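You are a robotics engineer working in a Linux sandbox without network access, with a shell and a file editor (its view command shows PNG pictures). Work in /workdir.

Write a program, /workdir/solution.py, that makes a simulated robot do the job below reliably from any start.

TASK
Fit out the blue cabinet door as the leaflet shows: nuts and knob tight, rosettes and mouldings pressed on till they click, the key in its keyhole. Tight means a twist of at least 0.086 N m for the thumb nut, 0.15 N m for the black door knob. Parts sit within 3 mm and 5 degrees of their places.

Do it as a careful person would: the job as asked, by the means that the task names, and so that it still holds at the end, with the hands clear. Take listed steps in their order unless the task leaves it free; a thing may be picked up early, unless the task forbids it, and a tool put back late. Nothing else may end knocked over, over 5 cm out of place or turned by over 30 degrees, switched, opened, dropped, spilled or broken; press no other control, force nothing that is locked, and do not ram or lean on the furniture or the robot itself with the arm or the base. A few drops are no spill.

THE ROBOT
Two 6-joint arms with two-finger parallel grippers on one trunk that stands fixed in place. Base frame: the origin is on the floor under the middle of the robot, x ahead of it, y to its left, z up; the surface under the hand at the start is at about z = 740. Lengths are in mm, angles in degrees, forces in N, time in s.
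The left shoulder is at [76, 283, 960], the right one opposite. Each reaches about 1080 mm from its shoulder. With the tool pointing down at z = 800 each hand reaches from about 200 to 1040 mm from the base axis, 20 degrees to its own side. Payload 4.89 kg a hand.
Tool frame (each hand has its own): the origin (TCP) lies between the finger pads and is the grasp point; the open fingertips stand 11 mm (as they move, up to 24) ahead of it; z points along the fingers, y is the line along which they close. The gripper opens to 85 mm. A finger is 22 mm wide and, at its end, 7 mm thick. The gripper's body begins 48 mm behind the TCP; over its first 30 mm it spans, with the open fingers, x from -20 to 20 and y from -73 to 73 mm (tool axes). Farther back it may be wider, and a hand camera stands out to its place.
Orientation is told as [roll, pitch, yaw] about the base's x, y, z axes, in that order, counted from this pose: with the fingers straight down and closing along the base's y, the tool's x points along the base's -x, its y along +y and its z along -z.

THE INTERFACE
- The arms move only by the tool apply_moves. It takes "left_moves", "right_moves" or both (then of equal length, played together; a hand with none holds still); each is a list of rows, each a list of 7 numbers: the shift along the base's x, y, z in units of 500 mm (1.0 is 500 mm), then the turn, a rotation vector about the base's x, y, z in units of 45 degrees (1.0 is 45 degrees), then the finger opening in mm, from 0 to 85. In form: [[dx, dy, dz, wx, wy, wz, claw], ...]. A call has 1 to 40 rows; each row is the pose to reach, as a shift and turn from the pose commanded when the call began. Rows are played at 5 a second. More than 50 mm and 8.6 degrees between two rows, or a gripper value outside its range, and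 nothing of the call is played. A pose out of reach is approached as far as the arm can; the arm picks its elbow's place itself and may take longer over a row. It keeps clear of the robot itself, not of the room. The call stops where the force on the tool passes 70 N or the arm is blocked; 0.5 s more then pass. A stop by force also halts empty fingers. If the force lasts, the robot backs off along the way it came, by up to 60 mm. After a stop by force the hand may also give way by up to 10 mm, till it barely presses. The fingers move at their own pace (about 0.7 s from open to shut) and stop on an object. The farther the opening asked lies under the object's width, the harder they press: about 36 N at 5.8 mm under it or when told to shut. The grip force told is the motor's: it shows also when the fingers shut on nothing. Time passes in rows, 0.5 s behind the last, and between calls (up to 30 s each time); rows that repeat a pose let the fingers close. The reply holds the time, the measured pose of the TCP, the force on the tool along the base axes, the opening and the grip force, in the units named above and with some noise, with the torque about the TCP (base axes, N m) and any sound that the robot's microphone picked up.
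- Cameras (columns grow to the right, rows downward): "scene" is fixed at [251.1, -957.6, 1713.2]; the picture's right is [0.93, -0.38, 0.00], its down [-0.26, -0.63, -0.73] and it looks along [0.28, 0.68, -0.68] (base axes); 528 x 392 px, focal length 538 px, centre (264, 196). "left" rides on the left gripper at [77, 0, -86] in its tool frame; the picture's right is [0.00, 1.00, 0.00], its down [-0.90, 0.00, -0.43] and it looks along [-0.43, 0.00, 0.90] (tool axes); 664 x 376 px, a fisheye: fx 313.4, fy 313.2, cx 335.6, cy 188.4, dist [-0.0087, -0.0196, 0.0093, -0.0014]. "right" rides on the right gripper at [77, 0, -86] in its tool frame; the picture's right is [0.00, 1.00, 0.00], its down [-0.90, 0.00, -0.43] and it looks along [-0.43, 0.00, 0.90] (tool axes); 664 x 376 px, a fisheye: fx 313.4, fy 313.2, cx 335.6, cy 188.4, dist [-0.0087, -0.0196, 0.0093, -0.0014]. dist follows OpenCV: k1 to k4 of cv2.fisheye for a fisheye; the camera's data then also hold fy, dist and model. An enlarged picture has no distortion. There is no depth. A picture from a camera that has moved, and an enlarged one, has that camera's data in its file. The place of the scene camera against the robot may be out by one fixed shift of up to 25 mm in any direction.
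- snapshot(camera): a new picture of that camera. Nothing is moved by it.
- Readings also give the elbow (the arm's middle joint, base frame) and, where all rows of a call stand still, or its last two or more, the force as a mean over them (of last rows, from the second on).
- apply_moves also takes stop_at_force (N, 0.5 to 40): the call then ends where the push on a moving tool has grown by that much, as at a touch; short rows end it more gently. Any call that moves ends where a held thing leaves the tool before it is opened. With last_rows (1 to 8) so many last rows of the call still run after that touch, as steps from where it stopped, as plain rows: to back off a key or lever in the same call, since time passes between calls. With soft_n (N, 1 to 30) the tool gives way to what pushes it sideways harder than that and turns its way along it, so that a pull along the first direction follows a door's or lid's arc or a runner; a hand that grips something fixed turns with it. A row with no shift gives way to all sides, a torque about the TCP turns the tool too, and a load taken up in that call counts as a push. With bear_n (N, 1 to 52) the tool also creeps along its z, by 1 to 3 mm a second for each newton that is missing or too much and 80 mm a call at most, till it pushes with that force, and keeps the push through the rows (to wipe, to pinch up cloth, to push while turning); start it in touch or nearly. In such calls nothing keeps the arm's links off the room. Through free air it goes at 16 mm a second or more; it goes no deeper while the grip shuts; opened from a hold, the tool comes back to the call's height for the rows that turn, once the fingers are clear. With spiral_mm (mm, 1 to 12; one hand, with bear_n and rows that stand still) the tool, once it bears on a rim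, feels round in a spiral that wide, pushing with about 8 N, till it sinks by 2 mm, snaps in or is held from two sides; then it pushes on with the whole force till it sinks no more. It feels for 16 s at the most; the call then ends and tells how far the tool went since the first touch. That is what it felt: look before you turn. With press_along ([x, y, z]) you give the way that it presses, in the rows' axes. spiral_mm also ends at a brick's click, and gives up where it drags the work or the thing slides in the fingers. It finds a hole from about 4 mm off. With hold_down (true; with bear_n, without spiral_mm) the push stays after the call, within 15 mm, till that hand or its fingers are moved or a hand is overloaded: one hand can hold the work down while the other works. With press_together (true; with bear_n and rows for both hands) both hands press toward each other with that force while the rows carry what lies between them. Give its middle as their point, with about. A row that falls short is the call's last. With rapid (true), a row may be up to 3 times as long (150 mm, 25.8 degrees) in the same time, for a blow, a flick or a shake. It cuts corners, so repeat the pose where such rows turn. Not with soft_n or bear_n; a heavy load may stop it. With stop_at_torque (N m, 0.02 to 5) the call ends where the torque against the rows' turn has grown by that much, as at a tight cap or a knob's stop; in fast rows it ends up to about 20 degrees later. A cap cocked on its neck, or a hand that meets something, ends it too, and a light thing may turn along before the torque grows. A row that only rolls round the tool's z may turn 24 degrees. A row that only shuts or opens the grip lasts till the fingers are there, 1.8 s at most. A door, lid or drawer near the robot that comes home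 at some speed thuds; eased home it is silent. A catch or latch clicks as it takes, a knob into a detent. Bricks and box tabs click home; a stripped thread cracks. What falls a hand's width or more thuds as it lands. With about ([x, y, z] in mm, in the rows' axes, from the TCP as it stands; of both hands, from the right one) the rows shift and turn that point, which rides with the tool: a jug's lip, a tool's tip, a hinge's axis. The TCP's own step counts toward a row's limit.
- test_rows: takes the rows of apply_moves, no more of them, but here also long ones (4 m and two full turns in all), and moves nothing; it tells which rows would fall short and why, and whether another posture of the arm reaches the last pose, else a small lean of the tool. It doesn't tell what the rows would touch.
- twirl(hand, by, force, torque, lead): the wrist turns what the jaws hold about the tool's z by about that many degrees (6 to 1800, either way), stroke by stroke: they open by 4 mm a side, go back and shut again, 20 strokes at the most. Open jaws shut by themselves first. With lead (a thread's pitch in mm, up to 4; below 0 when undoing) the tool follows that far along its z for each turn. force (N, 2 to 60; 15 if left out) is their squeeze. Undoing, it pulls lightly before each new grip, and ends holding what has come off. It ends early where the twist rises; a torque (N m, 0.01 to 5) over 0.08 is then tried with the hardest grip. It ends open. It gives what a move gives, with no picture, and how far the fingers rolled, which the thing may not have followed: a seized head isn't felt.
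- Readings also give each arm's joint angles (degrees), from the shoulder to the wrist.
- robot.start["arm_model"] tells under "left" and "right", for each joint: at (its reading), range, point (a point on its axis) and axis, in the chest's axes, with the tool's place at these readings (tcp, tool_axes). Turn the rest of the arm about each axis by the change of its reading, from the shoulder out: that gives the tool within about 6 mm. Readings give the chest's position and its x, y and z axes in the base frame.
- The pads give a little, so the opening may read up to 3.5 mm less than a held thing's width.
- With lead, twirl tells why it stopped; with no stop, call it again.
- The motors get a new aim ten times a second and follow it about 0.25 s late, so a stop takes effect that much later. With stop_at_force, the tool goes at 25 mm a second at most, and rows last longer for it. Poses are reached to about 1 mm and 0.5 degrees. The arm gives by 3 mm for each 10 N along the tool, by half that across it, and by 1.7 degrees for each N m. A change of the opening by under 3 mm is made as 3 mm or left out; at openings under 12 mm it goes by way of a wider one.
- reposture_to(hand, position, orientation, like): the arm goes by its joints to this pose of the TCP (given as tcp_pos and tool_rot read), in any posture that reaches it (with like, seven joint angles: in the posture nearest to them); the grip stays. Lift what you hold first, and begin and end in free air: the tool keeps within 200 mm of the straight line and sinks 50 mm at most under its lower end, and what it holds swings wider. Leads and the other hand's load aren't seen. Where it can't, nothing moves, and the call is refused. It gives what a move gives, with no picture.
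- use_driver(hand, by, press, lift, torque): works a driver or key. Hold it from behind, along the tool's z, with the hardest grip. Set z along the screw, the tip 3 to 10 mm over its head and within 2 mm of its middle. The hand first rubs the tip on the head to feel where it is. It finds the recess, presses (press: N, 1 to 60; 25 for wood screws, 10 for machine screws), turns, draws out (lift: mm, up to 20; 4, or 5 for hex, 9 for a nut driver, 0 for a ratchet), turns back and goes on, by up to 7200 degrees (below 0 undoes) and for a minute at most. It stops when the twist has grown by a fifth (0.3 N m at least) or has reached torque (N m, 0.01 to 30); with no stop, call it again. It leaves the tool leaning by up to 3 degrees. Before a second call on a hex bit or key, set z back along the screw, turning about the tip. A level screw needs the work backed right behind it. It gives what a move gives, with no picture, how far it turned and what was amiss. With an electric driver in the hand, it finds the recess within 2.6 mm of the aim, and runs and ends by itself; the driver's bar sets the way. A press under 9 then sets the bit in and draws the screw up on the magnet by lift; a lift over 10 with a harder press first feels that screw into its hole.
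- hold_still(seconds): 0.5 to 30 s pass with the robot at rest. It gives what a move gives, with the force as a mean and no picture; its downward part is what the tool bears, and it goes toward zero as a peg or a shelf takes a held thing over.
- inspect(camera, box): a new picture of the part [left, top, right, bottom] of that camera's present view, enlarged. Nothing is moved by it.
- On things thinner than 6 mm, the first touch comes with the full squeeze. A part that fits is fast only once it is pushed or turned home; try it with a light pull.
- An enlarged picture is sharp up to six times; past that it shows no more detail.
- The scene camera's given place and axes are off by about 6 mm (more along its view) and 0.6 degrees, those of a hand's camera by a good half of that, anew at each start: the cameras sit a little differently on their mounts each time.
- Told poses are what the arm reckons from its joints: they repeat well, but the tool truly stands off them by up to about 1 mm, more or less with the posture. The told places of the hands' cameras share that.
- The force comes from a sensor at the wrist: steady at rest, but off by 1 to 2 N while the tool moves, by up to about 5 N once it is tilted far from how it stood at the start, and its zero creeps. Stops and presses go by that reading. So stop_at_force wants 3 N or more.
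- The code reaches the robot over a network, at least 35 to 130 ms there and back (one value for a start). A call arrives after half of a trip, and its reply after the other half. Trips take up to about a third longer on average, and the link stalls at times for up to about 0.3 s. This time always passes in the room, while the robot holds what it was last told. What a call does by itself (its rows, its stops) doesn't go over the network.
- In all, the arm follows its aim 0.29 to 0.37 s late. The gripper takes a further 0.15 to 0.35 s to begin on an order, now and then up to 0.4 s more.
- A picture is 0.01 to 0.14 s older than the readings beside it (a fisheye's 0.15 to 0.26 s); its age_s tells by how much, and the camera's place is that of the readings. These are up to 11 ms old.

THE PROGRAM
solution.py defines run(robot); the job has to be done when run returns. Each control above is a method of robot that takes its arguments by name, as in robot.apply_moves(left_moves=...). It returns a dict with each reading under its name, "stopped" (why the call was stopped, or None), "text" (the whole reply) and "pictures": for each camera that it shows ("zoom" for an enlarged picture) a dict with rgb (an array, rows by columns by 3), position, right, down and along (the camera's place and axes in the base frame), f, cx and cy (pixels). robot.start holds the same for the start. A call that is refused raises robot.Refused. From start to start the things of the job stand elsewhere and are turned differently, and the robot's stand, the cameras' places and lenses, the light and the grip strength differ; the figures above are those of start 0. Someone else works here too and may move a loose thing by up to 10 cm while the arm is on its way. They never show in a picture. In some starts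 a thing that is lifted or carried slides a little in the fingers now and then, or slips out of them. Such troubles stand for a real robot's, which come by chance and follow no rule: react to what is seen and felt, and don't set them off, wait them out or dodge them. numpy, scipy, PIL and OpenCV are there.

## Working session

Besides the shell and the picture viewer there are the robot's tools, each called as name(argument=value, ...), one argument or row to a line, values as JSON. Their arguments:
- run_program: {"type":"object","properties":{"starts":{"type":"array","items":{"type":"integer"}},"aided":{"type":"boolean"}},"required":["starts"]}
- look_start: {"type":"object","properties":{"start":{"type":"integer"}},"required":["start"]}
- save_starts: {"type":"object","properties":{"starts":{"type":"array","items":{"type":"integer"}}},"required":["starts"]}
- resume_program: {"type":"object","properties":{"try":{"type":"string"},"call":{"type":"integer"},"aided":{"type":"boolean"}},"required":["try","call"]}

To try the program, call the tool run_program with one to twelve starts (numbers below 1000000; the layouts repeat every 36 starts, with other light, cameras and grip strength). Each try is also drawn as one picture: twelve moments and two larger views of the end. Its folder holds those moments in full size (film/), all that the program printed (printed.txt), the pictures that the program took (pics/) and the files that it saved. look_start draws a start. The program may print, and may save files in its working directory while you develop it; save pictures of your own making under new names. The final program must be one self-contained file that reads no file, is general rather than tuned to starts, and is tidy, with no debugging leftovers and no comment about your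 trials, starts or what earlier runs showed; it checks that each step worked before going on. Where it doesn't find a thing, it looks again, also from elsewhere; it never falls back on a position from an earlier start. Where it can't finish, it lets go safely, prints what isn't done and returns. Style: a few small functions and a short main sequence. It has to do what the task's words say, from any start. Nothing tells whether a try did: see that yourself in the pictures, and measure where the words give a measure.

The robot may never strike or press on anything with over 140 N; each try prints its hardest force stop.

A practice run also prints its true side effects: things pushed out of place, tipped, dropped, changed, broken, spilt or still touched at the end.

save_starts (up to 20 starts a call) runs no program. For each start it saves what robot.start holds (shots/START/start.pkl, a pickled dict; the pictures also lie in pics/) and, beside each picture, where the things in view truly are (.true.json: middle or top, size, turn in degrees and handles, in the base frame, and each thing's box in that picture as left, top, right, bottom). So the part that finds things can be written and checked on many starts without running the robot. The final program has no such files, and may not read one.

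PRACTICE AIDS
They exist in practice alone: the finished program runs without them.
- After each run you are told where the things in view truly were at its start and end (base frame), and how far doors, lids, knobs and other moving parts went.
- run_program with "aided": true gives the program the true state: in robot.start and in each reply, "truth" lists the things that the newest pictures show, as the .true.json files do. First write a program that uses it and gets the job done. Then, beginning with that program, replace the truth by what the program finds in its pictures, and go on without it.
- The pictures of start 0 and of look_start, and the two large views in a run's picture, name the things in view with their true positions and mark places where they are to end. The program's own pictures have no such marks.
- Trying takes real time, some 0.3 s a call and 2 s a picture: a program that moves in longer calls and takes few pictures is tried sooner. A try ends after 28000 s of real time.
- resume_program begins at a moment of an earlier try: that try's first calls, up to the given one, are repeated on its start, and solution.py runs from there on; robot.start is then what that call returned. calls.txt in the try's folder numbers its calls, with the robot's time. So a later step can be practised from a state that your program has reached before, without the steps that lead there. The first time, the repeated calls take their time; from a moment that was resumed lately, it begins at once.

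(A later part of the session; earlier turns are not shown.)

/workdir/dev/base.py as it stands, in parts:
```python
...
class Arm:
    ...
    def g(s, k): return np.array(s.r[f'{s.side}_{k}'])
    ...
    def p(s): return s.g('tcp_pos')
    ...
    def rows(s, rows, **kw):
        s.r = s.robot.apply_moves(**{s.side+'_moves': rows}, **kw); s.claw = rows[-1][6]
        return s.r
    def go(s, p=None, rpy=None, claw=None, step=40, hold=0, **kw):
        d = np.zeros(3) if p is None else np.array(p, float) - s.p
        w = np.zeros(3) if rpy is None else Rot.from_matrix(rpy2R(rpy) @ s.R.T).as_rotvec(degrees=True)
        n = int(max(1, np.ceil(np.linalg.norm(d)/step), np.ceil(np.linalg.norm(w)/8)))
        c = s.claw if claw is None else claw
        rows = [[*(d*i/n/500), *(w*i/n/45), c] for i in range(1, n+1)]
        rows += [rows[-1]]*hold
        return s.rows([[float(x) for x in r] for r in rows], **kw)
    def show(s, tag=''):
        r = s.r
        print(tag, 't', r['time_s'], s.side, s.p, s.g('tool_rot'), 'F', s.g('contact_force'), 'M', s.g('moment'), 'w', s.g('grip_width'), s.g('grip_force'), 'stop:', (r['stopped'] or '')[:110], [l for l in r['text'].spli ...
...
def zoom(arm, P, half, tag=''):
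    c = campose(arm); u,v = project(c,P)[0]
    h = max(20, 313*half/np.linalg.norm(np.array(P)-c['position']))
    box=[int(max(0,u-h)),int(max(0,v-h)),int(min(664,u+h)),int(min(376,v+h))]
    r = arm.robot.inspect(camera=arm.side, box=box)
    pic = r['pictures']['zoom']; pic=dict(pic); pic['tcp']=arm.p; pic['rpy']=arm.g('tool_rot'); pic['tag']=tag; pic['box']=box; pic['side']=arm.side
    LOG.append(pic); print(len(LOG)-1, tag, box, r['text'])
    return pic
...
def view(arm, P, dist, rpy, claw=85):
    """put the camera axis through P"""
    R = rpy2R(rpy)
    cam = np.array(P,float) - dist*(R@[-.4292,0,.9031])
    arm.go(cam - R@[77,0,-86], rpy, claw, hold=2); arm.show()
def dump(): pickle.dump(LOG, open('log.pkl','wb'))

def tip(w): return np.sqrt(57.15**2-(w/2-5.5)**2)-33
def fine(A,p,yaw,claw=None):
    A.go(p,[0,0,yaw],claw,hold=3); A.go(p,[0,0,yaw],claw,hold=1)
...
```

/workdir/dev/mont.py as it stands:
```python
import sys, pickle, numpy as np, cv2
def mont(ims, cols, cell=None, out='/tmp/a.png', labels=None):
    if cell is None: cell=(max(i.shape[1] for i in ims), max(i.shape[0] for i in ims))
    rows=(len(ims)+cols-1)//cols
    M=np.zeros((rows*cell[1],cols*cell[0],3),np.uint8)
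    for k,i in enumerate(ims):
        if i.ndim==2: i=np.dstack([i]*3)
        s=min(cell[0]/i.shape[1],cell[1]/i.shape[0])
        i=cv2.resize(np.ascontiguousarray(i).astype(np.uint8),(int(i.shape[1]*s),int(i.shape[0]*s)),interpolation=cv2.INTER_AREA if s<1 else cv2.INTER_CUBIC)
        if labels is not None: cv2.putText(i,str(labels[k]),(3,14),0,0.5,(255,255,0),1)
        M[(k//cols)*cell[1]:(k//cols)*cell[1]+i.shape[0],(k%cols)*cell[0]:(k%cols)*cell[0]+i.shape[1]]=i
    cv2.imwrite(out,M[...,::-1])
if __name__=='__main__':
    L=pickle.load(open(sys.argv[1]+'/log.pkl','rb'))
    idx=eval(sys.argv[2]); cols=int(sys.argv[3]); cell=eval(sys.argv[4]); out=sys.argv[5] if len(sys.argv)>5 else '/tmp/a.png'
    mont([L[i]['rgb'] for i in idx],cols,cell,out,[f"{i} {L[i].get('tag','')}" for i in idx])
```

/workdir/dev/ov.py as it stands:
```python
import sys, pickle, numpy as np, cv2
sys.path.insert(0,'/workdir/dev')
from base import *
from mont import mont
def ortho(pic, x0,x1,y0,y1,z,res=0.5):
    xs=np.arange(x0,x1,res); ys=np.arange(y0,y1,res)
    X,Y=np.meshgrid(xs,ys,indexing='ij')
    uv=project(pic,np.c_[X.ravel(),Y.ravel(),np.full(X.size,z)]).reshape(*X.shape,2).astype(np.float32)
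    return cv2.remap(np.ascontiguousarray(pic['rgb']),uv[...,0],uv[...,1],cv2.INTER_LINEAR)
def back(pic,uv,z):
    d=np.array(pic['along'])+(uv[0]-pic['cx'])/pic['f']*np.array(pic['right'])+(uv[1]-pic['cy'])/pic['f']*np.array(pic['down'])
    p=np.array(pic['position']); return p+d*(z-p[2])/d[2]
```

View /tmp/a.png

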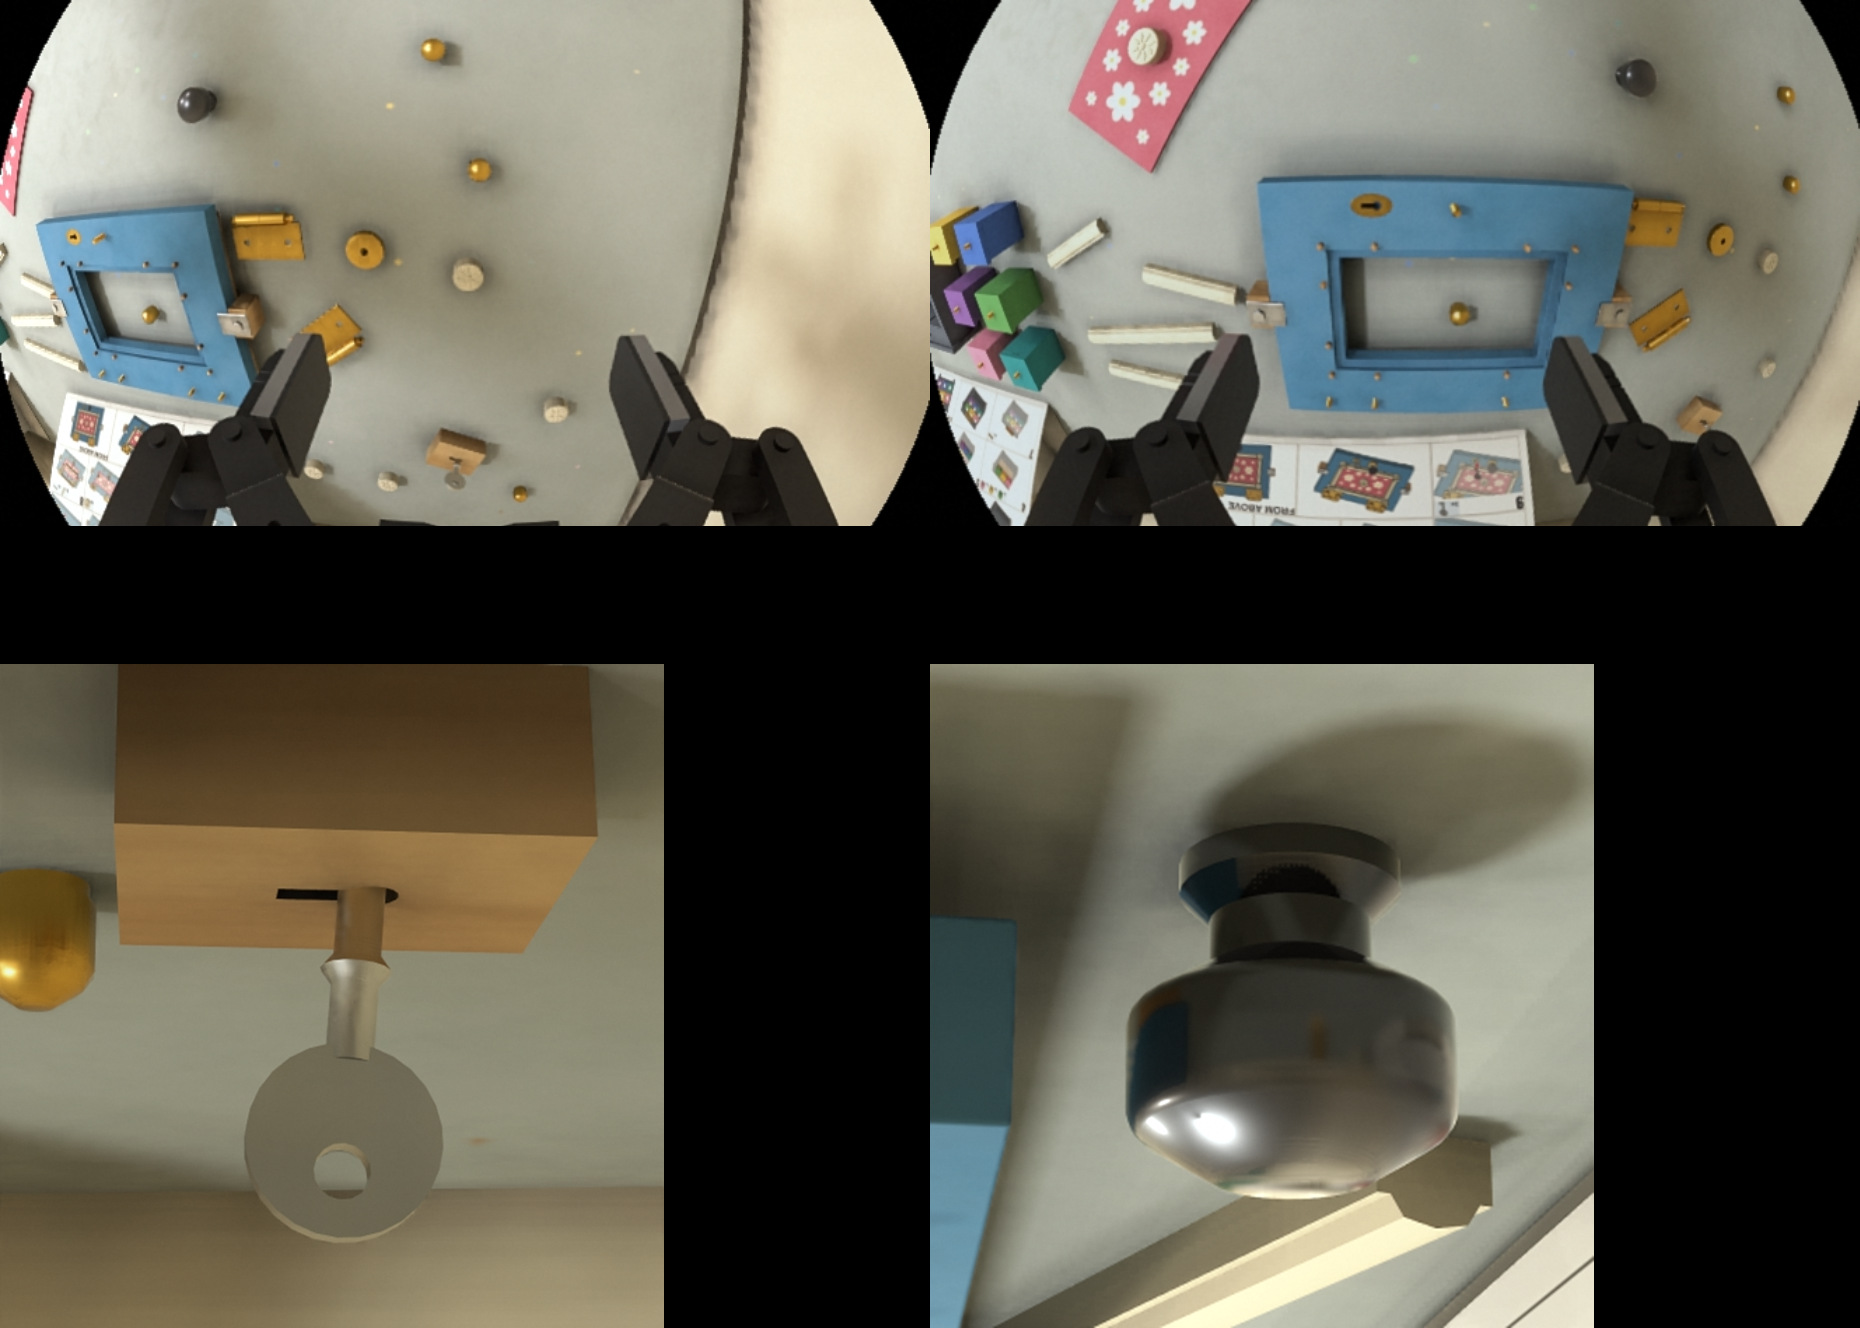

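```bash
cd /workdir; python - <<'EOF'
import sys; sys.path.insert(0,'dev')
from ov import *
doors=pickle.load(open('dev/doors.pkl','rb'))
ims=[]
for s in range(20):
    st=pickle.load(open(f'shots/{s}/start.pkl','rb')); x,y,_=doors[s]
    im=ortho(st['pictures']['right'],x-130,x+450,y-650,y+350,741,2)[::-1,::-1].copy()
    P=lambda X,Y:(int((350-Y)/2),int((450-X)/2))
    cv2.line(im,P(207,210),P(207,-210),(255,0,255)); cv2.line(im,P(-105,-475),P(170,-475),(255,0,255)); cv2.line(im,P(420,350),P(420,-650),(255,0,255))
    ims.append(im)
mont(ims,4,labels=range(20))
EOF
```

```text
(no output)
```

View /tmp/a.png

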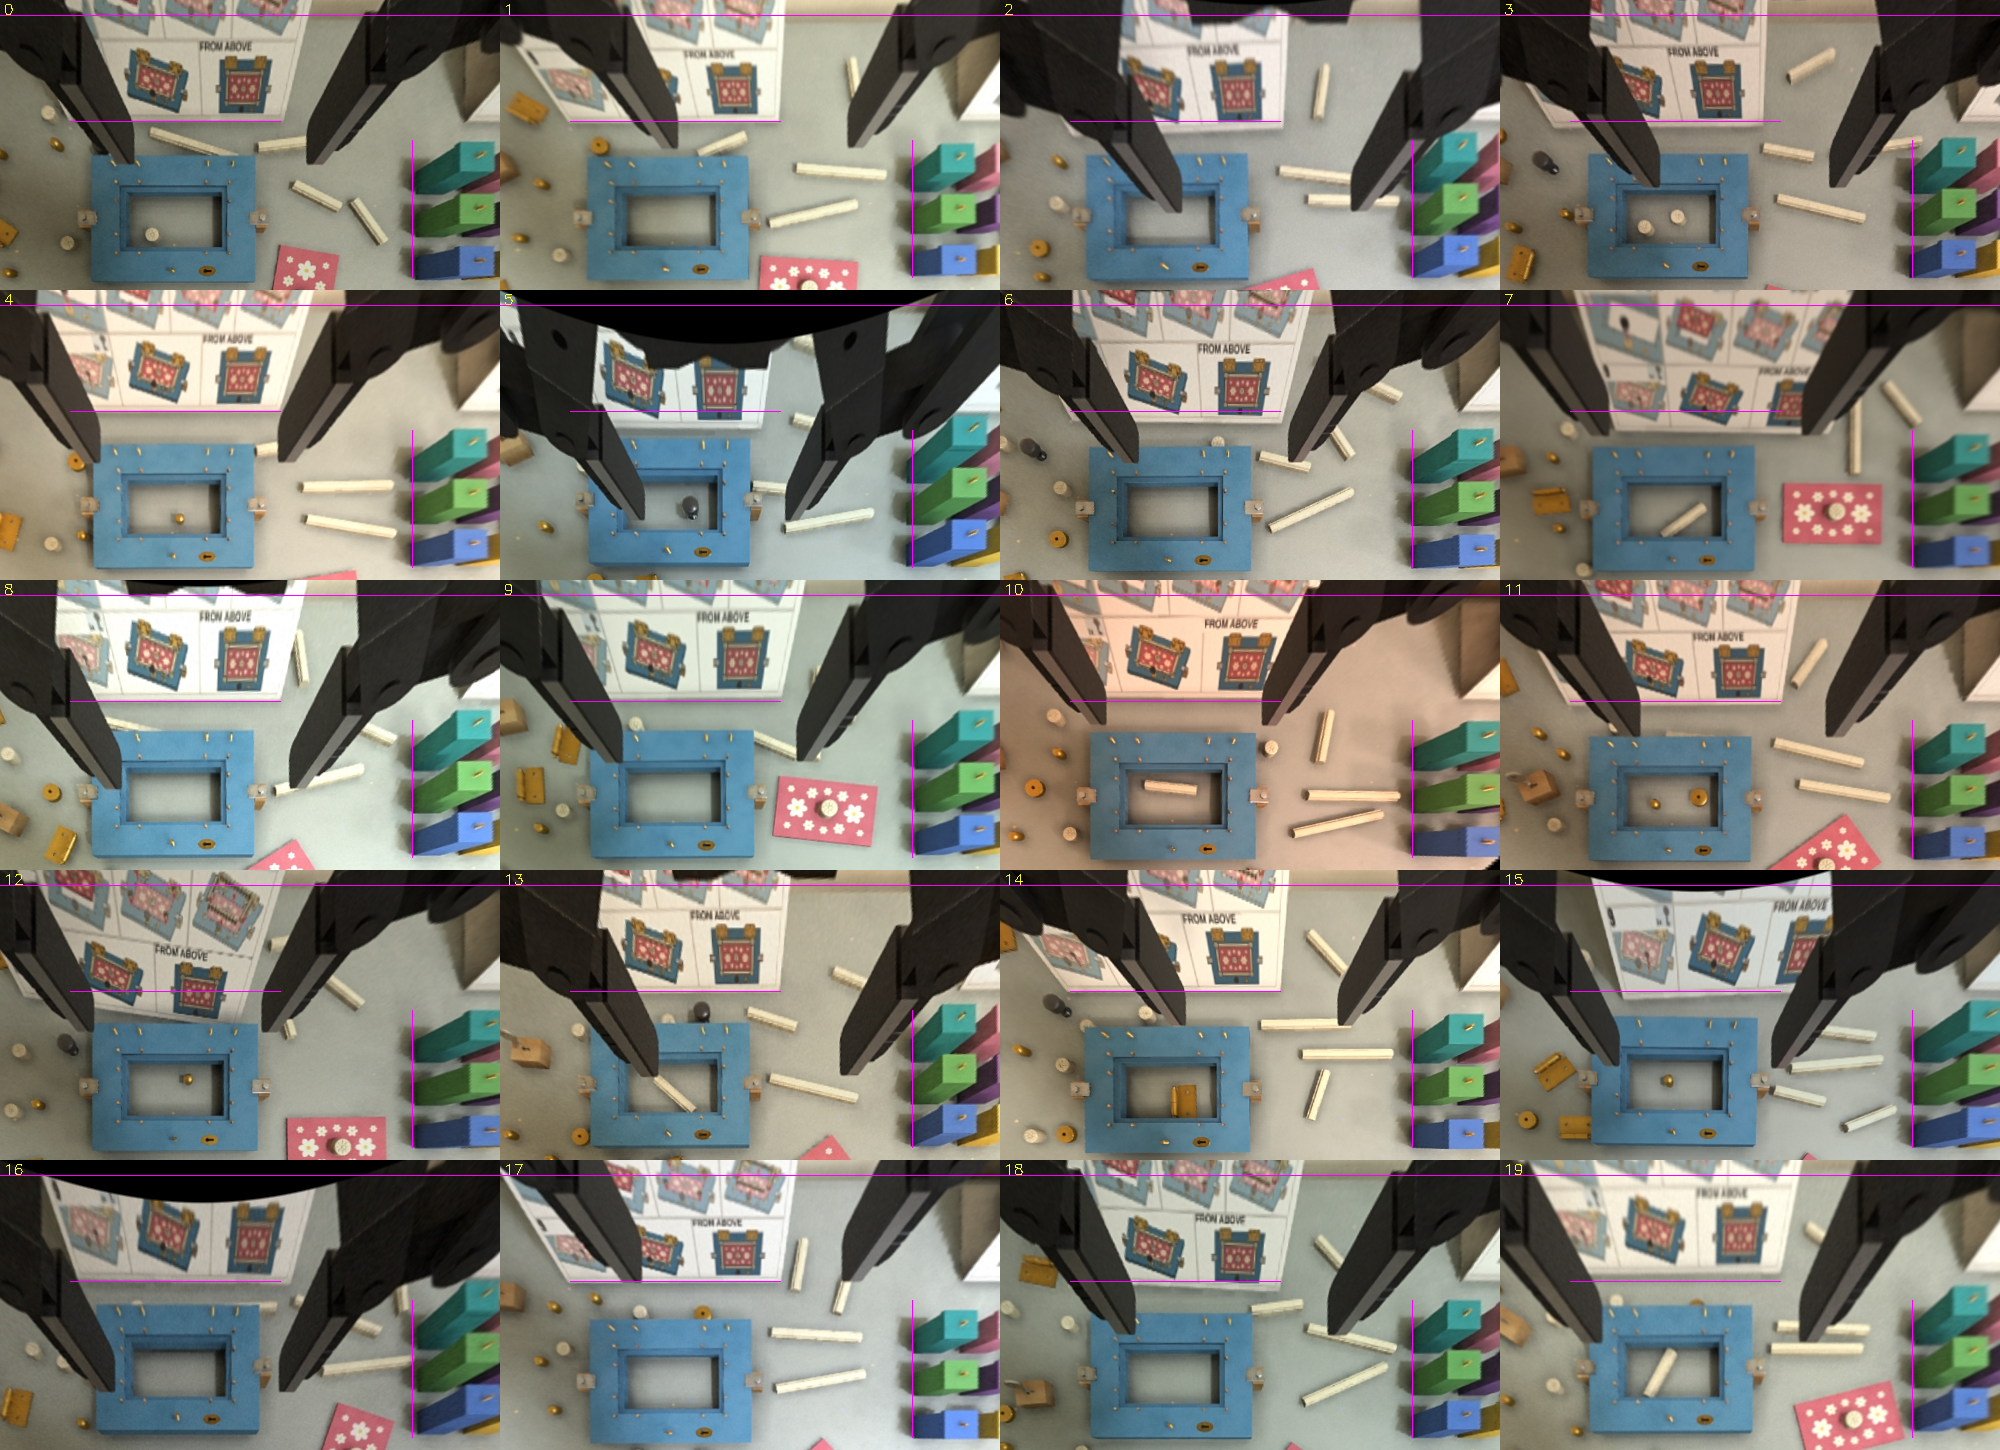

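```bash
cd /workdir; cat > dev/e6.py <<'EOF'
D=np.array([620,-40,772.])
def held(A,tag,h=35): zoom(A,A.p+A.R@[0,0,20],h,tag)
def pick(A,c,yaw,w,h,tag,half=35):
    c=np.array([*c,740.]); A.go([*A.p[:2],max(A.p[2],880)]); A.go(c+[0,0,140],[0,0,yaw],w+14); fine(A,c+[0,0,h+tip(w)],yaw,w+14); A.go(claw=0,hold=3); A.show('grip '+tag)
    A.go(c+[0,0,140])
def run(robot):
    print('begin',time.time())
    R = Arm(robot,'right'); L = Arm(robot,'left')
    R.go([500,-300,900],[0,0,60]); R.show()
    for i in range(5): R.r=robot.hold_still(seconds=.5); R.show()
    R.go([500,-300,860],[0,0,60]); R.show()
    for i in range(3): R.r=robot.hold_still(seconds=.5); R.show()
    R.go([500.5,-300.5,860],[0,0,60.3]); R.show()
    for i in range(3): R.r=robot.hold_still(seconds=.5); R.show()
    pick(R,[474,-287],80,32,6,'boss',110)
    t=D+[0,0,-5]; R.go(t+[0,0,110],[0,0,0]); fine(R,t+[0,0,14+6+tip(32)],0); held(R,'panel over',80)
    R.go(t+[0,0,tip(32)],step=2,stop_at_force=4); R.show('lowered'); held(R,'panel in',80)
    R.rows([[0,0,0,0,0,0,0]]*5,bear_n=6,spiral_mm=3); R.show('spiral'); held(R,'panel in',80)
    R.go(claw=48,hold=3); R.go(R.p+[0,0,60])
    pick(R,[780,-287],-83,18,2,'long',90)
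    t=D+[64,0,0]; R.go(t+[0,0,110],[0,0,-90]); fine(R,t+[0,0,12+2+tip(18)],-90)
    R.go(t+[0,0,tip(18)],step=2,stop_at_force=4); R.show('lowered')
    R.rows([[0,0,0,0,0,0,0]]*5,bear_n=35,spiral_mm=3); R.show('spiral'); held(R,'in',90)
    R.go(claw=28,hold=3); R.go(R.p+[0,0,60]); R.go([450,-400,1000],[0,0,0])
    pick(L,[763,97],0,32,17,'knob')
    t=D+[-96,0,0]; L.go(t+[0,0,110]); fine(L,t+[0,0,22+17+tip(32)],0); held(L,'knob over')
    L.go(t+[0,0,17+tip(32)],step=2,stop_at_force=4); L.show('lowered')
    L.go(claw=40,hold=3); L.go(rpy=[0,0,130])
    for i in range(3):
        t0=time.time(); z=L.p[2]
        L.rows([[0,0,0,0,0,0,29]]*3); L.show('shut')
        L.rows([[0,0,-(k*24/360)/500,0,0,-k*24/45,29] for k in range(1,14)],stop_at_torque=0.08); L.show('turned')
        a=L.g('tool_rot')[2]
        L.rows([[0,0,0,0,0,0,40]]*2+[[0,0,0,0,0,k*24/45,40] for k in range(1,14)]); L.show('back'); held(L,'knob'); print(time.time()-t0)
    L.go(L.p+[0,0,60]); view(L,D,330,[0,10,0]); zoom(L,D,170)
    dump(); print('end',time.time())
EOF
cat dev/base.py dev/e6.py > solution.py
```

```text
(no output)
```

run_program(
  starts=[0,36],
)

```text
start 0: the program ran to its end; ended at 140 s after 73 calls; force stops 0; side effects: none; picture: runs/008_start0/film.png
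truly, at the start (base frame, mm): brass hinge middle [608.0, 315.0, 746.0], turned 56.0 degrees; brass hinge middle [446.0, 130.0, 746.0], turned -147.0 degrees; knob backplate middle [968.0, 230.0, 744.0], turned 52.0 degrees; stencilled panel middle [474.0, -287.0, 749.0], turned 170.0 degrees; cabinet key middle [701.0, 352.0, 777.0], turned -96.0 degrees; thumb nut middle [772.0, 191.0, 750.0], turned 151.0 degrees; thumb nut middle [756.0, 302.0, 750.0], turned -44.0 degrees; thumb nut middle [523.0, 284.0, 750.0], turned -169.0 degrees; thumb nut middle [364.0, 219.0, 750.0], turned -56.0 degrees; black door knob middle [763.0, 97.0, 756.0], turned 164.0 degrees; carved rosette middle [597.0, 5.0, 748.0], turned -68.0 degrees; carved rosette middle [651.0, 481.0, 748.0], turned -147.0 degrees; carved rosette middle [581.0, 167.0, 748.0], turned -111.0 degrees; carved rosette middle [830.0, 204.0, 748.0], turned 30.0 degrees; long moulding middle [780.0, -287.0, 746.0], turned -83.0 degrees; long moulding middle [772.0, -76.0, 746.0], turned -108.0 degrees
truly, at the end (base frame, mm): brass hinge middle [608.0, 315.0, 746.0], turned 56.0 degrees; brass hinge middle [446.0, 130.0, 746.0], turned -147.0 degrees; knob backplate middle [968.0, 230.0, 744.0], turned 52.0 degrees; stencilled panel middle [620.0, -40.0, 776.0], turned 90.0 degrees; cabinet key middle [701.0, 352.0, 777.0], turned -96.0 degrees; thumb nut middle [772.0, 191.0, 750.0], turned 151.0 degrees; thumb nut middle [756.0, 302.0, 750.0], turned -44.0 degrees; thumb nut middle [523.0, 284.0, 750.0], turned -169.0 degrees; thumb nut middle [364.0, 219.0, 750.0], turned -56.0 degrees; black door knob middle [524.0, -40.0, 800.0], turned -52.0 degrees; carved rosette middle [597.0, 5.0, 748.0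], turned -68.0 degrees; carved rosette middle [651.0, 481.0, 748.0], turned -147.0 degrees; carved rosette middle [581.0, 167.0, 748.0], turned -111.0 degrees; carved rosette middle [830.0, 204.0, 748.0], turned 30.0 degrees; long moulding middle [684.0, -40.0, 779.0], turned -90.0 degrees; long moulding middle [772.0, -76.0, 746.0], turned -108.0 degrees
 (right hand): the force on the tool changed by as much as was asked; the commanded pose now l []
spiral t 77.8 right [683.9 -39.8 796.1] [  0.8  -0.1 -89.9] F [-1.2 -0.9  0.5] M [ 0.07 -0.03 -0.04] w 18.0 35.7 stop: stopped in row 5 (right hand): it sank and bears again, or is held from two sides; the commanded pose is now t ['the right tool went since the first touch: [-0.2, 0.2, -3.2]', 'heard: snap']
3 in [120, 31, 550, 376] 1.06 times; it has an f, cx and cy of its own
grip knob t 92.5 left [763.1  96.9 780. ] [-0.1 -0.1  0. ] F [ 0.5 -0.6 -0.1] M [0.1  0.07 0.  ] w 31.6 36.2 stop:  []
4 knob over [251, 162, 419, 329] 3.57 times; it has an f, cx and cy of its own
lowered t 100.2 left [524.4 -40.2 829.2] [ 0.  -0.1  0. ] F [-0.2  1.6 -0.4] M [ 0.03 -0.04 -0.01] w 31.6 35.3 stop: stopped in row 5 (left hand): the force on the tool changed by as much as was asked; the commanded pose now li []
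shut t 107.7 left [523.9 -40.5 829.6] [  0.3  -0.4 130.1] F [ 0.2 -0.5  0.2] M [0.08 0.01 0.  ] w 31.6 9.3 stop:  []
turned t 111.0 left [524.1 -39.9 828.7] [-1.000e-01 -5.000e-01  1.778e+02] F [0.  2.7 0.3] M [ 0.08 -0.14  0.01] w 31.6 9.3 stop:  []
back t 115.1 left [524.2 -40.1 828.8] [  0.2  -0.5 130.1] F [-0.1  0.4 -0.1] M [-0.05 -0.03 -0.01] w 40.0 0.0 stop:  []
5 knob [251, 162, 419, 329] 3.57 times; it has an f, cx and cy of its own
11.862194299697876
shut t 116.8 left [523.9 -40.4 828.9] [  0.3  -0.5 130. ] F [-0.3  0.1  0. ] M [-0.03 -0.04 -0.02] w 31.6 10.1 stop:  []
turned t 121.2 left [523.8 -39.7 827.9] [  0.   -0.5 177.8] F [ 0.2  0.3 -0.2] M [0.1  0.03 0.02] w 31.6 10.0 stop:  []
back t 125.1 left [523.8 -40.  827.4] [  0.3  -0.4 130.3] F [-0.9 -0.4  0.3] M [ 0.06 -0.13  0.  ] w 40.0 0.1 stop:  []
6 knob [251, 162, 419, 329] 3.57 times; it has an f, cx and cy of its own
12.901486873626709
shut t 126.8 left [523.6 -40.1 827.5] [  0.3  -0.4 130.2] F [-0.4 -0.4  0.2] M [ 0.05 -0.05  0.  ] w 31.9 13.1 stop:  []
turned t 130.1 left [523.6 -39.8 826.5] [ 1.000e-01 -4.000e-01  1.779e+02] F [-4.2  1.6  0.8] M [ 0.04 -0.07  0.01] w 31.9 12.2 stop:  []
back t 134.1 left [524.1 -40.2 826.6] [  0.3  -0.2 130.2] F [0.7 0.1 0.4] M [ 0.    0.1  -0.01] w 40.9 0.0 stop:  []
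7 knob [251, 162, 419, 329] 3.57 times; it has an f, cx and cy of its own
10.680526971817017
 t 139.7 left [592.7 -39.3 992.1] [ 0.  10.1  0.1] F [ 0.   0.5 -0.8] M [-0.08  0.02 -0.01] w 85.2 0.1 stop:  []
8  [173, 28, 496, 350] 1.66 times; it has an f, cx and cy of its own
end 1798127302.1035779

start 36: the program ran to its end; ended at 149 s after 73 calls; force stops 0; side effects: none; picture: runs/008_start36/film.png
truly, at the start (base frame, mm): brass hinge middle [608.0, 315.0, 746.0], turned 56.0 degrees; brass hinge middle [446.0, 130.0, 746.0], turned -147.0 degrees; knob backplate middle [968.0, 230.0, 744.0], turned 52.0 degrees; stencilled panel middle [474.0, -287.0, 749.0], turned 170.0 degrees; cabinet key middle [701.0, 352.0, 777.0], turned -96.0 degrees; thumb nut middle [772.0, 191.0, 750.0], turned 151.0 degrees; thumb nut middle [756.0, 302.0, 750.0], turned -44.0 degrees; thumb nut middle [523.0, 284.0, 750.0], turned -169.0 degrees; thumb nut middle [364.0, 219.0, 750.0], turned -56.0 degrees; black door knob middle [763.0, 97.0, 756.0], turned 164.0 degrees; carved rosette middle [597.0, 5.0, 748.0], turned -68.0 degrees; carved rosette middle [651.0, 481.0, 748.0], turned -147.0 degrees; carved rosette middle [581.0, 167.0, 748.0], turned -111.0 degrees; carved rosette middle [830.0, 204.0, 748.0], turned 30.0 degrees; long moulding middle [780.0, -287.0, 746.0], turned -83.0 degrees; long moulding middle [772.0, -76.0, 746.0], turned -108.0 degrees
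truly, at the end (base frame, mm): brass hinge middle [608.0, 315.0, 746.0], turned 56.0 degrees; brass hinge middle [446.0, 130.0, 746.0], turned -147.0 degrees; knob backplate middle [968.0, 230.0, 744.0], turned 52.0 degrees; stencilled panel middle [480.0, -288.0, 749.0], turned 170.0 degrees; cabinet key middle [701.0, 352.0, 777.0], turned -96.0 degrees; thumb nut middle [772.0, 191.0, 750.0], turned 151.0 degrees; thumb nut middle [756.0, 302.0, 750.0], turned -44.0 degrees; thumb nut middle [523.0, 284.0, 750.0], turned -169.0 degrees; thumb nut middle [364.0, 219.0, 750.0], turned -56.0 degrees; black door knob middle [524.0, -40.0, 800.0], turned -52.0 degrees; carved rosette middle [597.0, 5.0, 748.0], turned -68.0 degrees; carved rosette middle [651.0, 481.0, 748.0], turned -147.0 degrees; carved rosette middle [581.0, 167.0, 748.0], turned -111.0 degrees; carved rosette middle [830.0, 204.0, 748.0], turned 30.0 degrees; long moulding middle [684.0, -40.0, 779.0], turned -90.0 degrees; long moulding middle [772.0, -76.0, 746.0], turned -108.0 degrees
 the tool changed by as much as was asked; the commanded pose now l []
spiral t 83.2 right [683.8 -39.8 798.1] [  0.2   0.  -89.7] F [0.3 0.2 1.3] M [-0.06  0.01 -0.05] w 18.0 42.8 stop: stopped in row 5 (right hand): it sank and bears again, or is held from two sides; the commanded pose is now t ['the right tool went since the first touch: [-0.1, -0.1, -1.2]', 'heard: snap']
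3 in [120, 31, 550, 376] 1.06 times; it has an f, cx and cy of its own
grip knob t 98.3 left [762.8  97.5 780.4] [ 0.  -0.1 -0.1] F [0.5 0.2 1.3] M [-0.02  0.04  0.01] w 31.7 42.7 stop:  []
4 knob over [251, 162, 419, 329] 3.57 times; it has an f, cx and cy of its own
lowered t 106.5 left [524.1 -40.3 827.4] [-0.1  0.  -0.1] F [-0.1 -0.3  1. ] M [-0.05  0.01  0.01] w 31.7 42.5 stop: stopped in row 6 (left hand): the force on the tool changed by as much as was asked; the commanded pose now li []
shut t 114.4 left [524.2 -40.3 827.6] [  0.   0. 130.] F [-1.  -0.9  0.8] M [-0.06  0.05  0.02] w 31.1 6.6 stop:  []
turned t 118.9 left [524.3 -40.6 826.9] [  0.   -0.2 178.2] F [ 0.6 -0.2  0.6] M [0.05 0.06 0.03] w 31.1 6.1 stop:  []
back t 122.9 left [524.3 -40.6 826.5] [-1.0e-01  0.0e+00  1.3e+02] F [ 0.2 -0.1  0.2] M [0.01 0.04 0.01] w 40.0 0.0 stop:  []
5 knob [251, 162, 419, 329] 3.57 times; it has an f, cx and cy of its own
13.408265113830566
shut t 124.7 left [524.5 -40.6 826.5] [-1.0e-01  0.0e+00  1.3e+02] F [0.8 0.4 0.5] M [ 0.04 -0.03  0.  ] w 31.7 8.6 stop:  []
turned t 128.8 left [524.6 -40.8 825.7] [-1.000e-01  0.000e+00  1.783e+02] F [0.2 0.  0.7] M [0.01 0.02 0.03] w 31.7 8.9 stop:  []
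back t 133.2 left [524.5 -40.9 825.8] [ 2.000e-01 -1.000e-01  1.302e+02] F [0.5 0.  0.3] M [-0.01  0.06  0.01] w 40.0 0.1 stop:  []
6 knob [251, 162, 419, 329] 3.57 times; it has an f, cx and cy of its own
12.733704328536987
shut t 135.2 left [524.7 -40.8 825.9] [ 2.000e-01 -1.000e-01  1.303e+02] F [1.2 0.5 0.5] M [0.01 0.06 0.01] w 32.0 8.3 stop:  []
turned t 139.1 left [524.4 -40.3 825.1] [1.00e-01 1.00e-01 1.78e+02] F [ 0.3 -0.2 -0.1] M [0.05 0.04 0.03] w 32.0 8.7 stop:  []
back t 143.3 left [524.2 -40.3 824.9] [ 1.000e-01 -2.000e-01  1.303e+02] F [ 0.6 -0.4  0.5] M [0.04 0.07 0.01] w 40.0 0.1 stop:  []
7 knob [251, 162, 419, 329] 3.57 times; it has an f, cx and cy of its own
11.947340965270996
 t 149.1 left [593.5 -39.7 991.5] [0.  9.9 0.1] F [-0.4 -0.2 -0.2] M [ 0.02 -0.06 -0.02] w 85.1 0.1 stop:  []
8  [173, 26, 496, 349] 1.65 times; it has an f, cx and cy of its own
end 1798127302.3585076
```

```bash
cd /workdir; ls runs; for d in runs/008* runs/009*; do grep -v "times; it has" $d/printed.txt | cut -c1-300; done; python dev/mont.py runs/008_start0 "range(9)" 3 "(560,560)" /tmp/a.png
```

```text
002_start0
003_start0
004_start0
005_start0
006_start0
007_start0
008_start0
008_start36
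begin 1798127137.2767513
 t 2.3 right [ 500.1 -300.2  900.2] [-0.1  0.1 60.2] F [ 0.3 -0.5 -0.1] M [0.08 0.05 0.  ] w 85.2 0.0 stop:  []
 t 3.3 right [ 500.3 -300.1  899.9] [-0.1  0.2 60. ] F [-0.1 -0.4 -0.4] M [0.05 0.   0.01] w 85.2 0.1 stop:  []
 t 4.4 right [ 500.3 -300.1  899.9] [-0.1  0.2 60. ] F [ 0.1 -0.6 -0.3] M [0.1  0.02 0.01] w 85.2 0.0 stop:  []
 t 5.4 right [ 500.3 -300.1  899.9] [-0.1  0.2 60. ] F [ 0.  -0.6 -0.4] M [0.09 0.   0.01] w 85.2 0.1 stop:  []
 t 6.5 right [ 500.3 -300.1  899.9] [-0.1  0.2 60. ] F [ 0.1 -0.7 -0.1] M [0.1  0.03 0.01] w 85.2 0.0 stop:  []
 t 7.6 right [ 500.3 -300.1  899.9] [-0.1  0.2 60. ] F [ 0.  -0.7 -0.3] M [0.1  0.   0.01] w 85.2 0.1 stop:  []
 t 8.5 right [ 499.7 -299.8  860.5] [ 0.  -0.3 60. ] F [-0.3 -1.  -0.7] M [ 0.14 -0.05  0.01] w 85.2 0.1 stop:  []
 t 9.5 right [ 499.5 -299.9  860.6] [-0.1 -0.3 60. ] F [ 0.5 -1.1 -1.3] M [0.16 0.07 0.01] w 85.2 0.2 stop:  []
 t 10.6 right [ 499.5 -299.9  860.6] [-0.1 -0.3 60. ] F [ 0.4 -1.1 -1.5] M [0.15 0.06 0.01] w 85.2 0.1 stop:  []
 t 11.6 right [ 499.5 -299.9  860.6] [-0.1 -0.3 60. ] F [ 0.6 -1.2 -1.5] M [0.17 0.09 0.01] w 85.2 0.1 stop:  []
 t 12.5 right [ 500.6 -300.2  859.3] [ 0.4  0.3 60.5] F [ 0.3 -1.2 -0.4] M [ 0.18  0.04 -0.01] w 85.2 0.0 stop:  []
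 t 13.5 right [ 500.4 -300.2  859.3] [ 0.3  0.2 60.4] F [ 0.3 -1.4 -0.7] M [0.2  0.06 0.01] w 85.2 0.0 stop:  []
 t 14.6 right [ 500.4 -300.1  859.3] [ 0.3  0.2 60.4] F [ 0.3 -1.5 -0.7] M [ 0.19  0.05 -0.01] w 85.2 0.0 stop:  []
 t 15.6 right [ 500.4 -300.1  859.3] [ 0.3  0.2 60.4] F [ 0.4 -1.4 -0.6] M [0.19 0.07 0.  ] w 85.2 0.0 stop:  []
grip boss t 22.5 right [ 473.6 -287.3  769.5] [-0.1  0.2 79.8] F [ 0.7 -0.7  0.6] M [0.12 0.2  0.  ] w 31.6 35.9 stop:  []
lowered t 31.9 right [620.3 -40.  796.4] [-0.1 -0.4 -0.3] F [ 0.  -1.1 -0.5] M [0.3  0.03 0.04] w 31.6 35.6 stop: stopped in row 10 (right hand): the force on the tool changed by as much as was asked; the commanded pose now  []
spiral t 49.3 right [619.6 -39.1 796.2] [-1.4 -0.2 -4.5] F [1.6 0.  5.3] M [-0.1   0.08  0.04] w 31.6 36.1 stop:  ['the right tool went since the first touch: [-0.5, 0.7, -0.1]']
grip long t 61.2 right [ 779.3 -287.   766.1] [  0.   -0.2 -82.7] F [-0.6 -0.7 -0.7] M [ 0.09 -0.08  0.01] w 18.0 35.5 stop:  []
lowered t 69.5 right [683.7 -40.  799.2] [ -0.1  -0.3 -90.1] F [ 0.2 -1.3  0.3] M [0.2  0.06 0.01] w 18.0 35.2 stop: stopped in row 8 (right hand): the force on the tool changed by as much as was asked; the commanded pose now l []
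spiral t 77.8 right [683.9 -39.8 796.1] [  0.8  -0.1 -89.9] F [-1.2 -0.9  0.5] M [ 0.07 -0.03 -0.04] w 18.0 35.7 stop: stopped in row 5 (right hand): it sank and bears again, or is held from two sides; the commanded pose is now t ['the right tool went since the first touch: [-0.2, 0.2, -3.2]', 'hear
grip knob t 92.5 left [763.1  96.9 780. ] [-0.1 -0.1  0. ] F [ 0.5 -0.6 -0.1] M [0.1  0.07 0.  ] w 31.6 36.2 stop:  []
lowered t 100.2 left [524.4 -40.2 829.2] [ 0.  -0.1  0. ] F [-0.2  1.6 -0.4] M [ 0.03 -0.04 -0.01] w 31.6 35.3 stop: stopped in row 5 (left hand): the force on the tool changed by as much as was asked; the commanded pose now li []
shut t 107.7 left [523.9 -40.5 829.6] [  0.3  -0.4 130.1] F [ 0.2 -0.5  0.2] M [0.08 0.01 0.  ] w 31.6 9.3 stop:  []
turned t 111.0 left [524.1 -39.9 828.7] [-1.000e-01 -5.000e-01  1.778e+02] F [0.  2.7 0.3] M [ 0.08 -0.14  0.01] w 31.6 9.3 stop:  []
back t 115.1 left [524.2 -40.1 828.8] [  0.2  -0.5 130.1] F [-0.1  0.4 -0.1] M [-0.05 -0.03 -0.01] w 40.0 0.0 stop:  []
11.862194299697876
shut t 116.8 left [523.9 -40.4 828.9] [  0.3  -0.5 130. ] F [-0.3  0.1  0. ] M [-0.03 -0.04 -0.02] w 31.6 10.1 stop:  []
turned t 121.2 left [523.8 -39.7 827.9] [  0.   -0.5 177.8] F [ 0.2  0.3 -0.2] M [0.1  0.03 0.02] w 31.6 10.0 stop:  []
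back t 125.1 left [523.8 -40.  827.4] [  0.3  -0.4 130.3] F [-0.9 -0.4  0.3] M [ 0.06 -0.13  0.  ] w 40.0 0.1 stop:  []
12.901486873626709
shut t 126.8 left [523.6 -40.1 827.5] [  0.3  -0.4 130.2] F [-0.4 -0.4  0.2] M [ 0.05 -0.05  0.  ] w 31.9 13.1 stop:  []
turned t 130.1 left [523.6 -39.8 826.5] [ 1.000e-01 -4.000e-01  1.779e+02] F [-4.2  1.6  0.8] M [ 0.04 -0.07  0.01] w 31.9 12.2 stop:  []
back t 134.1 left [524.1 -40.2 826.6] [  0.3  -0.2 130.2] F [0.7 0.1 0.4] M [ 0.    0.1  -0.01] w 40.9 0.0 stop:  []
10.680526971817017
 t 139.7 left [592.7 -39.3 992.1] [ 0.  10.1  0.1] F [ 0.   0.5 -0.8] M [-0.08  0.02 -0.01] w 85.2 0.1 stop:  []
end 1798127302.1035779
begin 1798127137.8568876
 t 2.4 right [ 500.2 -300.3  900.2] [ 0.1 -0.2 60. ] F [ 0.2  0.5 -0.4] M [-0.06  0.04  0.01] w 85.1 0.0 stop:  []
 t 3.4 right [ 500.  -300.1  900.3] [ 0.1 -0.2 59.9] F [0.1 0.6 0.2] M [-0.08  0.03  0.  ] w 85.1 0.1 stop:  []
 t 4.5 right [ 500.  -300.1  900.3] [ 0.1 -0.2 59.9] F [-0.1  1.   0.1] M [-0.13  0.    0.01] w 85.1 0.1 stop:  []
 t 5.5 right [ 500.  -300.1  900.3] [ 0.1 -0.2 59.9] F [-0.4  0.8 -0.1] M [-0.11 -0.04  0.01] w 85.1 0.1 stop:  []
 t 6.6 right [ 500.  -300.1  900.3] [ 0.1 -0.2 59.9] F [-0.2  0.6  0.1] M [-0.08 -0.01  0.  ] w 85.1 0.0 stop:  []
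 t 7.7 right [ 500.  -300.1  900.3] [ 0.1 -0.2 59.9] F [0.1 0.7 0.3] M [-0.08  0.03  0.01] w 85.1 0.1 stop:  []
 t 8.8 right [ 500.  -300.2  859.7] [-0.2  0.  59.9] F [0.3 0.2 0.4] M [-0.04  0.04  0.  ] w 85.1 0.0 stop:  []
 t 9.9 right [ 499.9 -300.1  859.7] [-0.3  0.  59.9] F [0.1 0.4 0.3] M [-0.06  0.03  0.  ] w 85.1 0.1 stop:  []
 t 10.9 right [ 499.9 -300.1  859.7] [-0.3  0.  59.9] F [0.  0.4 0.3] M [-0.07  0.01 -0.01] w 85.1 0.1 stop:  []
 t 12.0 right [ 499.9 -300.1  859.7] [-0.3  0.  59.9] F [0.2 0.2 0.4] M [-0.04  0.04  0.  ] w 85.1 0.1 stop:  []
 t 12.9 right [ 500.8 -300.9  859.9] [ 0.3 -0.1 60.4] F [-0.1  0.1  0.2] M [ 0.   -0.01 -0.01] w 85.1 0.1 stop:  []
 t 14.0 right [ 500.8 -300.8  860. ] [ 0.2 -0.1 60.4] F [-0.1 -0.1  0. ] M [0.02 0.   0.  ] w 85.1 0.0 stop:  []
 t 15.1 right [ 500.9 -300.9  860. ] [ 0.2 -0.1 60.4] F [-0.1  0.1 -0.1] M [ 0.   -0.01 -0.01] w 85.1 0.0 stop:  []
 t 16.2 right [ 500.9 -300.9  860. ] [ 0.2 -0.1 60.4] F [-0.1  0.   0. ] M [ 0.    0.   -0.01] w 85.1 0.2 stop:  []
grip boss t 23.6 right [ 473.8 -287.4  768.8] [-0.2  0.1 80. ] F [-0.2  0.6  1. ] M [-0.11 -0.08 -0.01] w 31.7 42.8 stop:  []
lowered t 33.8 right [619.7 -40.3 789.7] [ 0.1 -0.1 -0.3] F [0.1 0.4 0.1] M [-0.05  0.02 -0.02] w 0.0 34.6 stop:  []
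spiral t 53.4 right [620.7 -42.  763.5] [0.2 0.  0.7] F [2.5 3.4 4.4] M [-0.12  0.   -0.02] w 0.0 34.6 stop:  ['the right tool went since the first touch: [0.7, -1.8, 0.0]']
grip long t 66.9 right [ 780.  -287.   766.1] [ -0.1   0.1 -82.7] F [0.3 0.7 0. ] M [-0.09  0.05 -0.02] w 18.0 42.8 stop:  []
lowered t 75.7 right [683.8 -39.7 799.7] [ -0.2   0.  -90.1] F [0.8 0.5 1.1] M [-0.03  0.1  -0.02] w 18.0 43.8 stop: stopped in row 8 (right hand): the force on the tool changed by as much as was asked; the commanded pose now l []
spiral t 83.2 right [683.8 -39.8 798.1] [  0.2   0.  -89.7] F [0.3 0.2 1.3] M [-0.06  0.01 -0.05] w 18.0 42.8 stop: stopped in row 5 (right hand): it sank and bears again, or is held from two sides; the commanded pose is now t ['the right tool went since the first touch: [-0.1, -0.1, -1.2]', 'heard:
grip knob t 98.3 left [762.8  97.5 780.4] [ 0.  -0.1 -0.1] F [0.5 0.2 1.3] M [-0.02  0.04  0.01] w 31.7 42.7 stop:  []
lowered t 106.5 left [524.1 -40.3 827.4] [-0.1  0.  -0.1] F [-0.1 -0.3  1. ] M [-0.05  0.01  0.01] w 31.7 42.5 stop: stopped in row 6 (left hand): the force on the tool changed by as much as was asked; the commanded pose now li []
shut t 114.4 left [524.2 -40.3 827.6] [  0.   0. 130.] F [-1.  -0.9  0.8] M [-0.06  0.05  0.02] w 31.1 6.6 stop:  []
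turned t 118.9 left [524.3 -40.6 826.9] [  0.   -0.2 178.2] F [ 0.6 -0.2  0.6] M [0.05 0.06 0.03] w 31.1 6.1 stop:  []
back t 122.9 left [524.3 -40.6 826.5] [-1.0e-01  0.0e+00  1.3e+02] F [ 0.2 -0.1  0.2] M [0.01 0.04 0.01] w 40.0 0.0 stop:  []
13.408265113830566
shut t 124.7 left [524.5 -40.6 826.5] [-1.0e-01  0.0e+00  1.3e+02] F [0.8 0.4 0.5] M [ 0.04 -0.03  0.  ] w 31.7 8.6 stop:  []
turned t 128.8 left [524.6 -40.8 825.7] [-1.000e-01  0.000e+00  1.783e+02] F [0.2 0.  0.7] M [0.01 0.02 0.03] w 31.7 8.9 stop:  []
back t 133.2 left [524.5 -40.9 825.8] [ 2.000e-01 -1.000e-01  1.302e+02] F [0.5 0.  0.3] M [-0.01  0.06  0.01] w 40.0 0.1 stop:  []
12.733704328536987
shut t 135.2 left [524.7 -40.8 825.9] [ 2.000e-01 -1.000e-01  1.303e+02] F [1.2 0.5 0.5] M [0.01 0.06 0.01] w 32.0 8.3 stop:  []
turned t 139.1 left [524.4 -40.3 825.1] [1.00e-01 1.00e-01 1.78e+02] F [ 0.3 -0.2 -0.1] M [0.05 0.04 0.03] w 32.0 8.7 stop:  []
back t 143.3 left [524.2 -40.3 824.9] [ 1.000e-01 -2.000e-01  1.303e+02] F [ 0.6 -0.4  0.5] M [0.04 0.07 0.01] w 40.0 0.1 stop:  []
11.947340965270996
 t 149.1 left [593.5 -39.7 991.5] [0.  9.9 0.1] F [-0.4 -0.2 -0.2] M [ 0.02 -0.06 -0.02] w 85.1 0.1 stop:  []
end 1798127302.3585076grep: runs/009*/printed.txt: No such file or directory
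```

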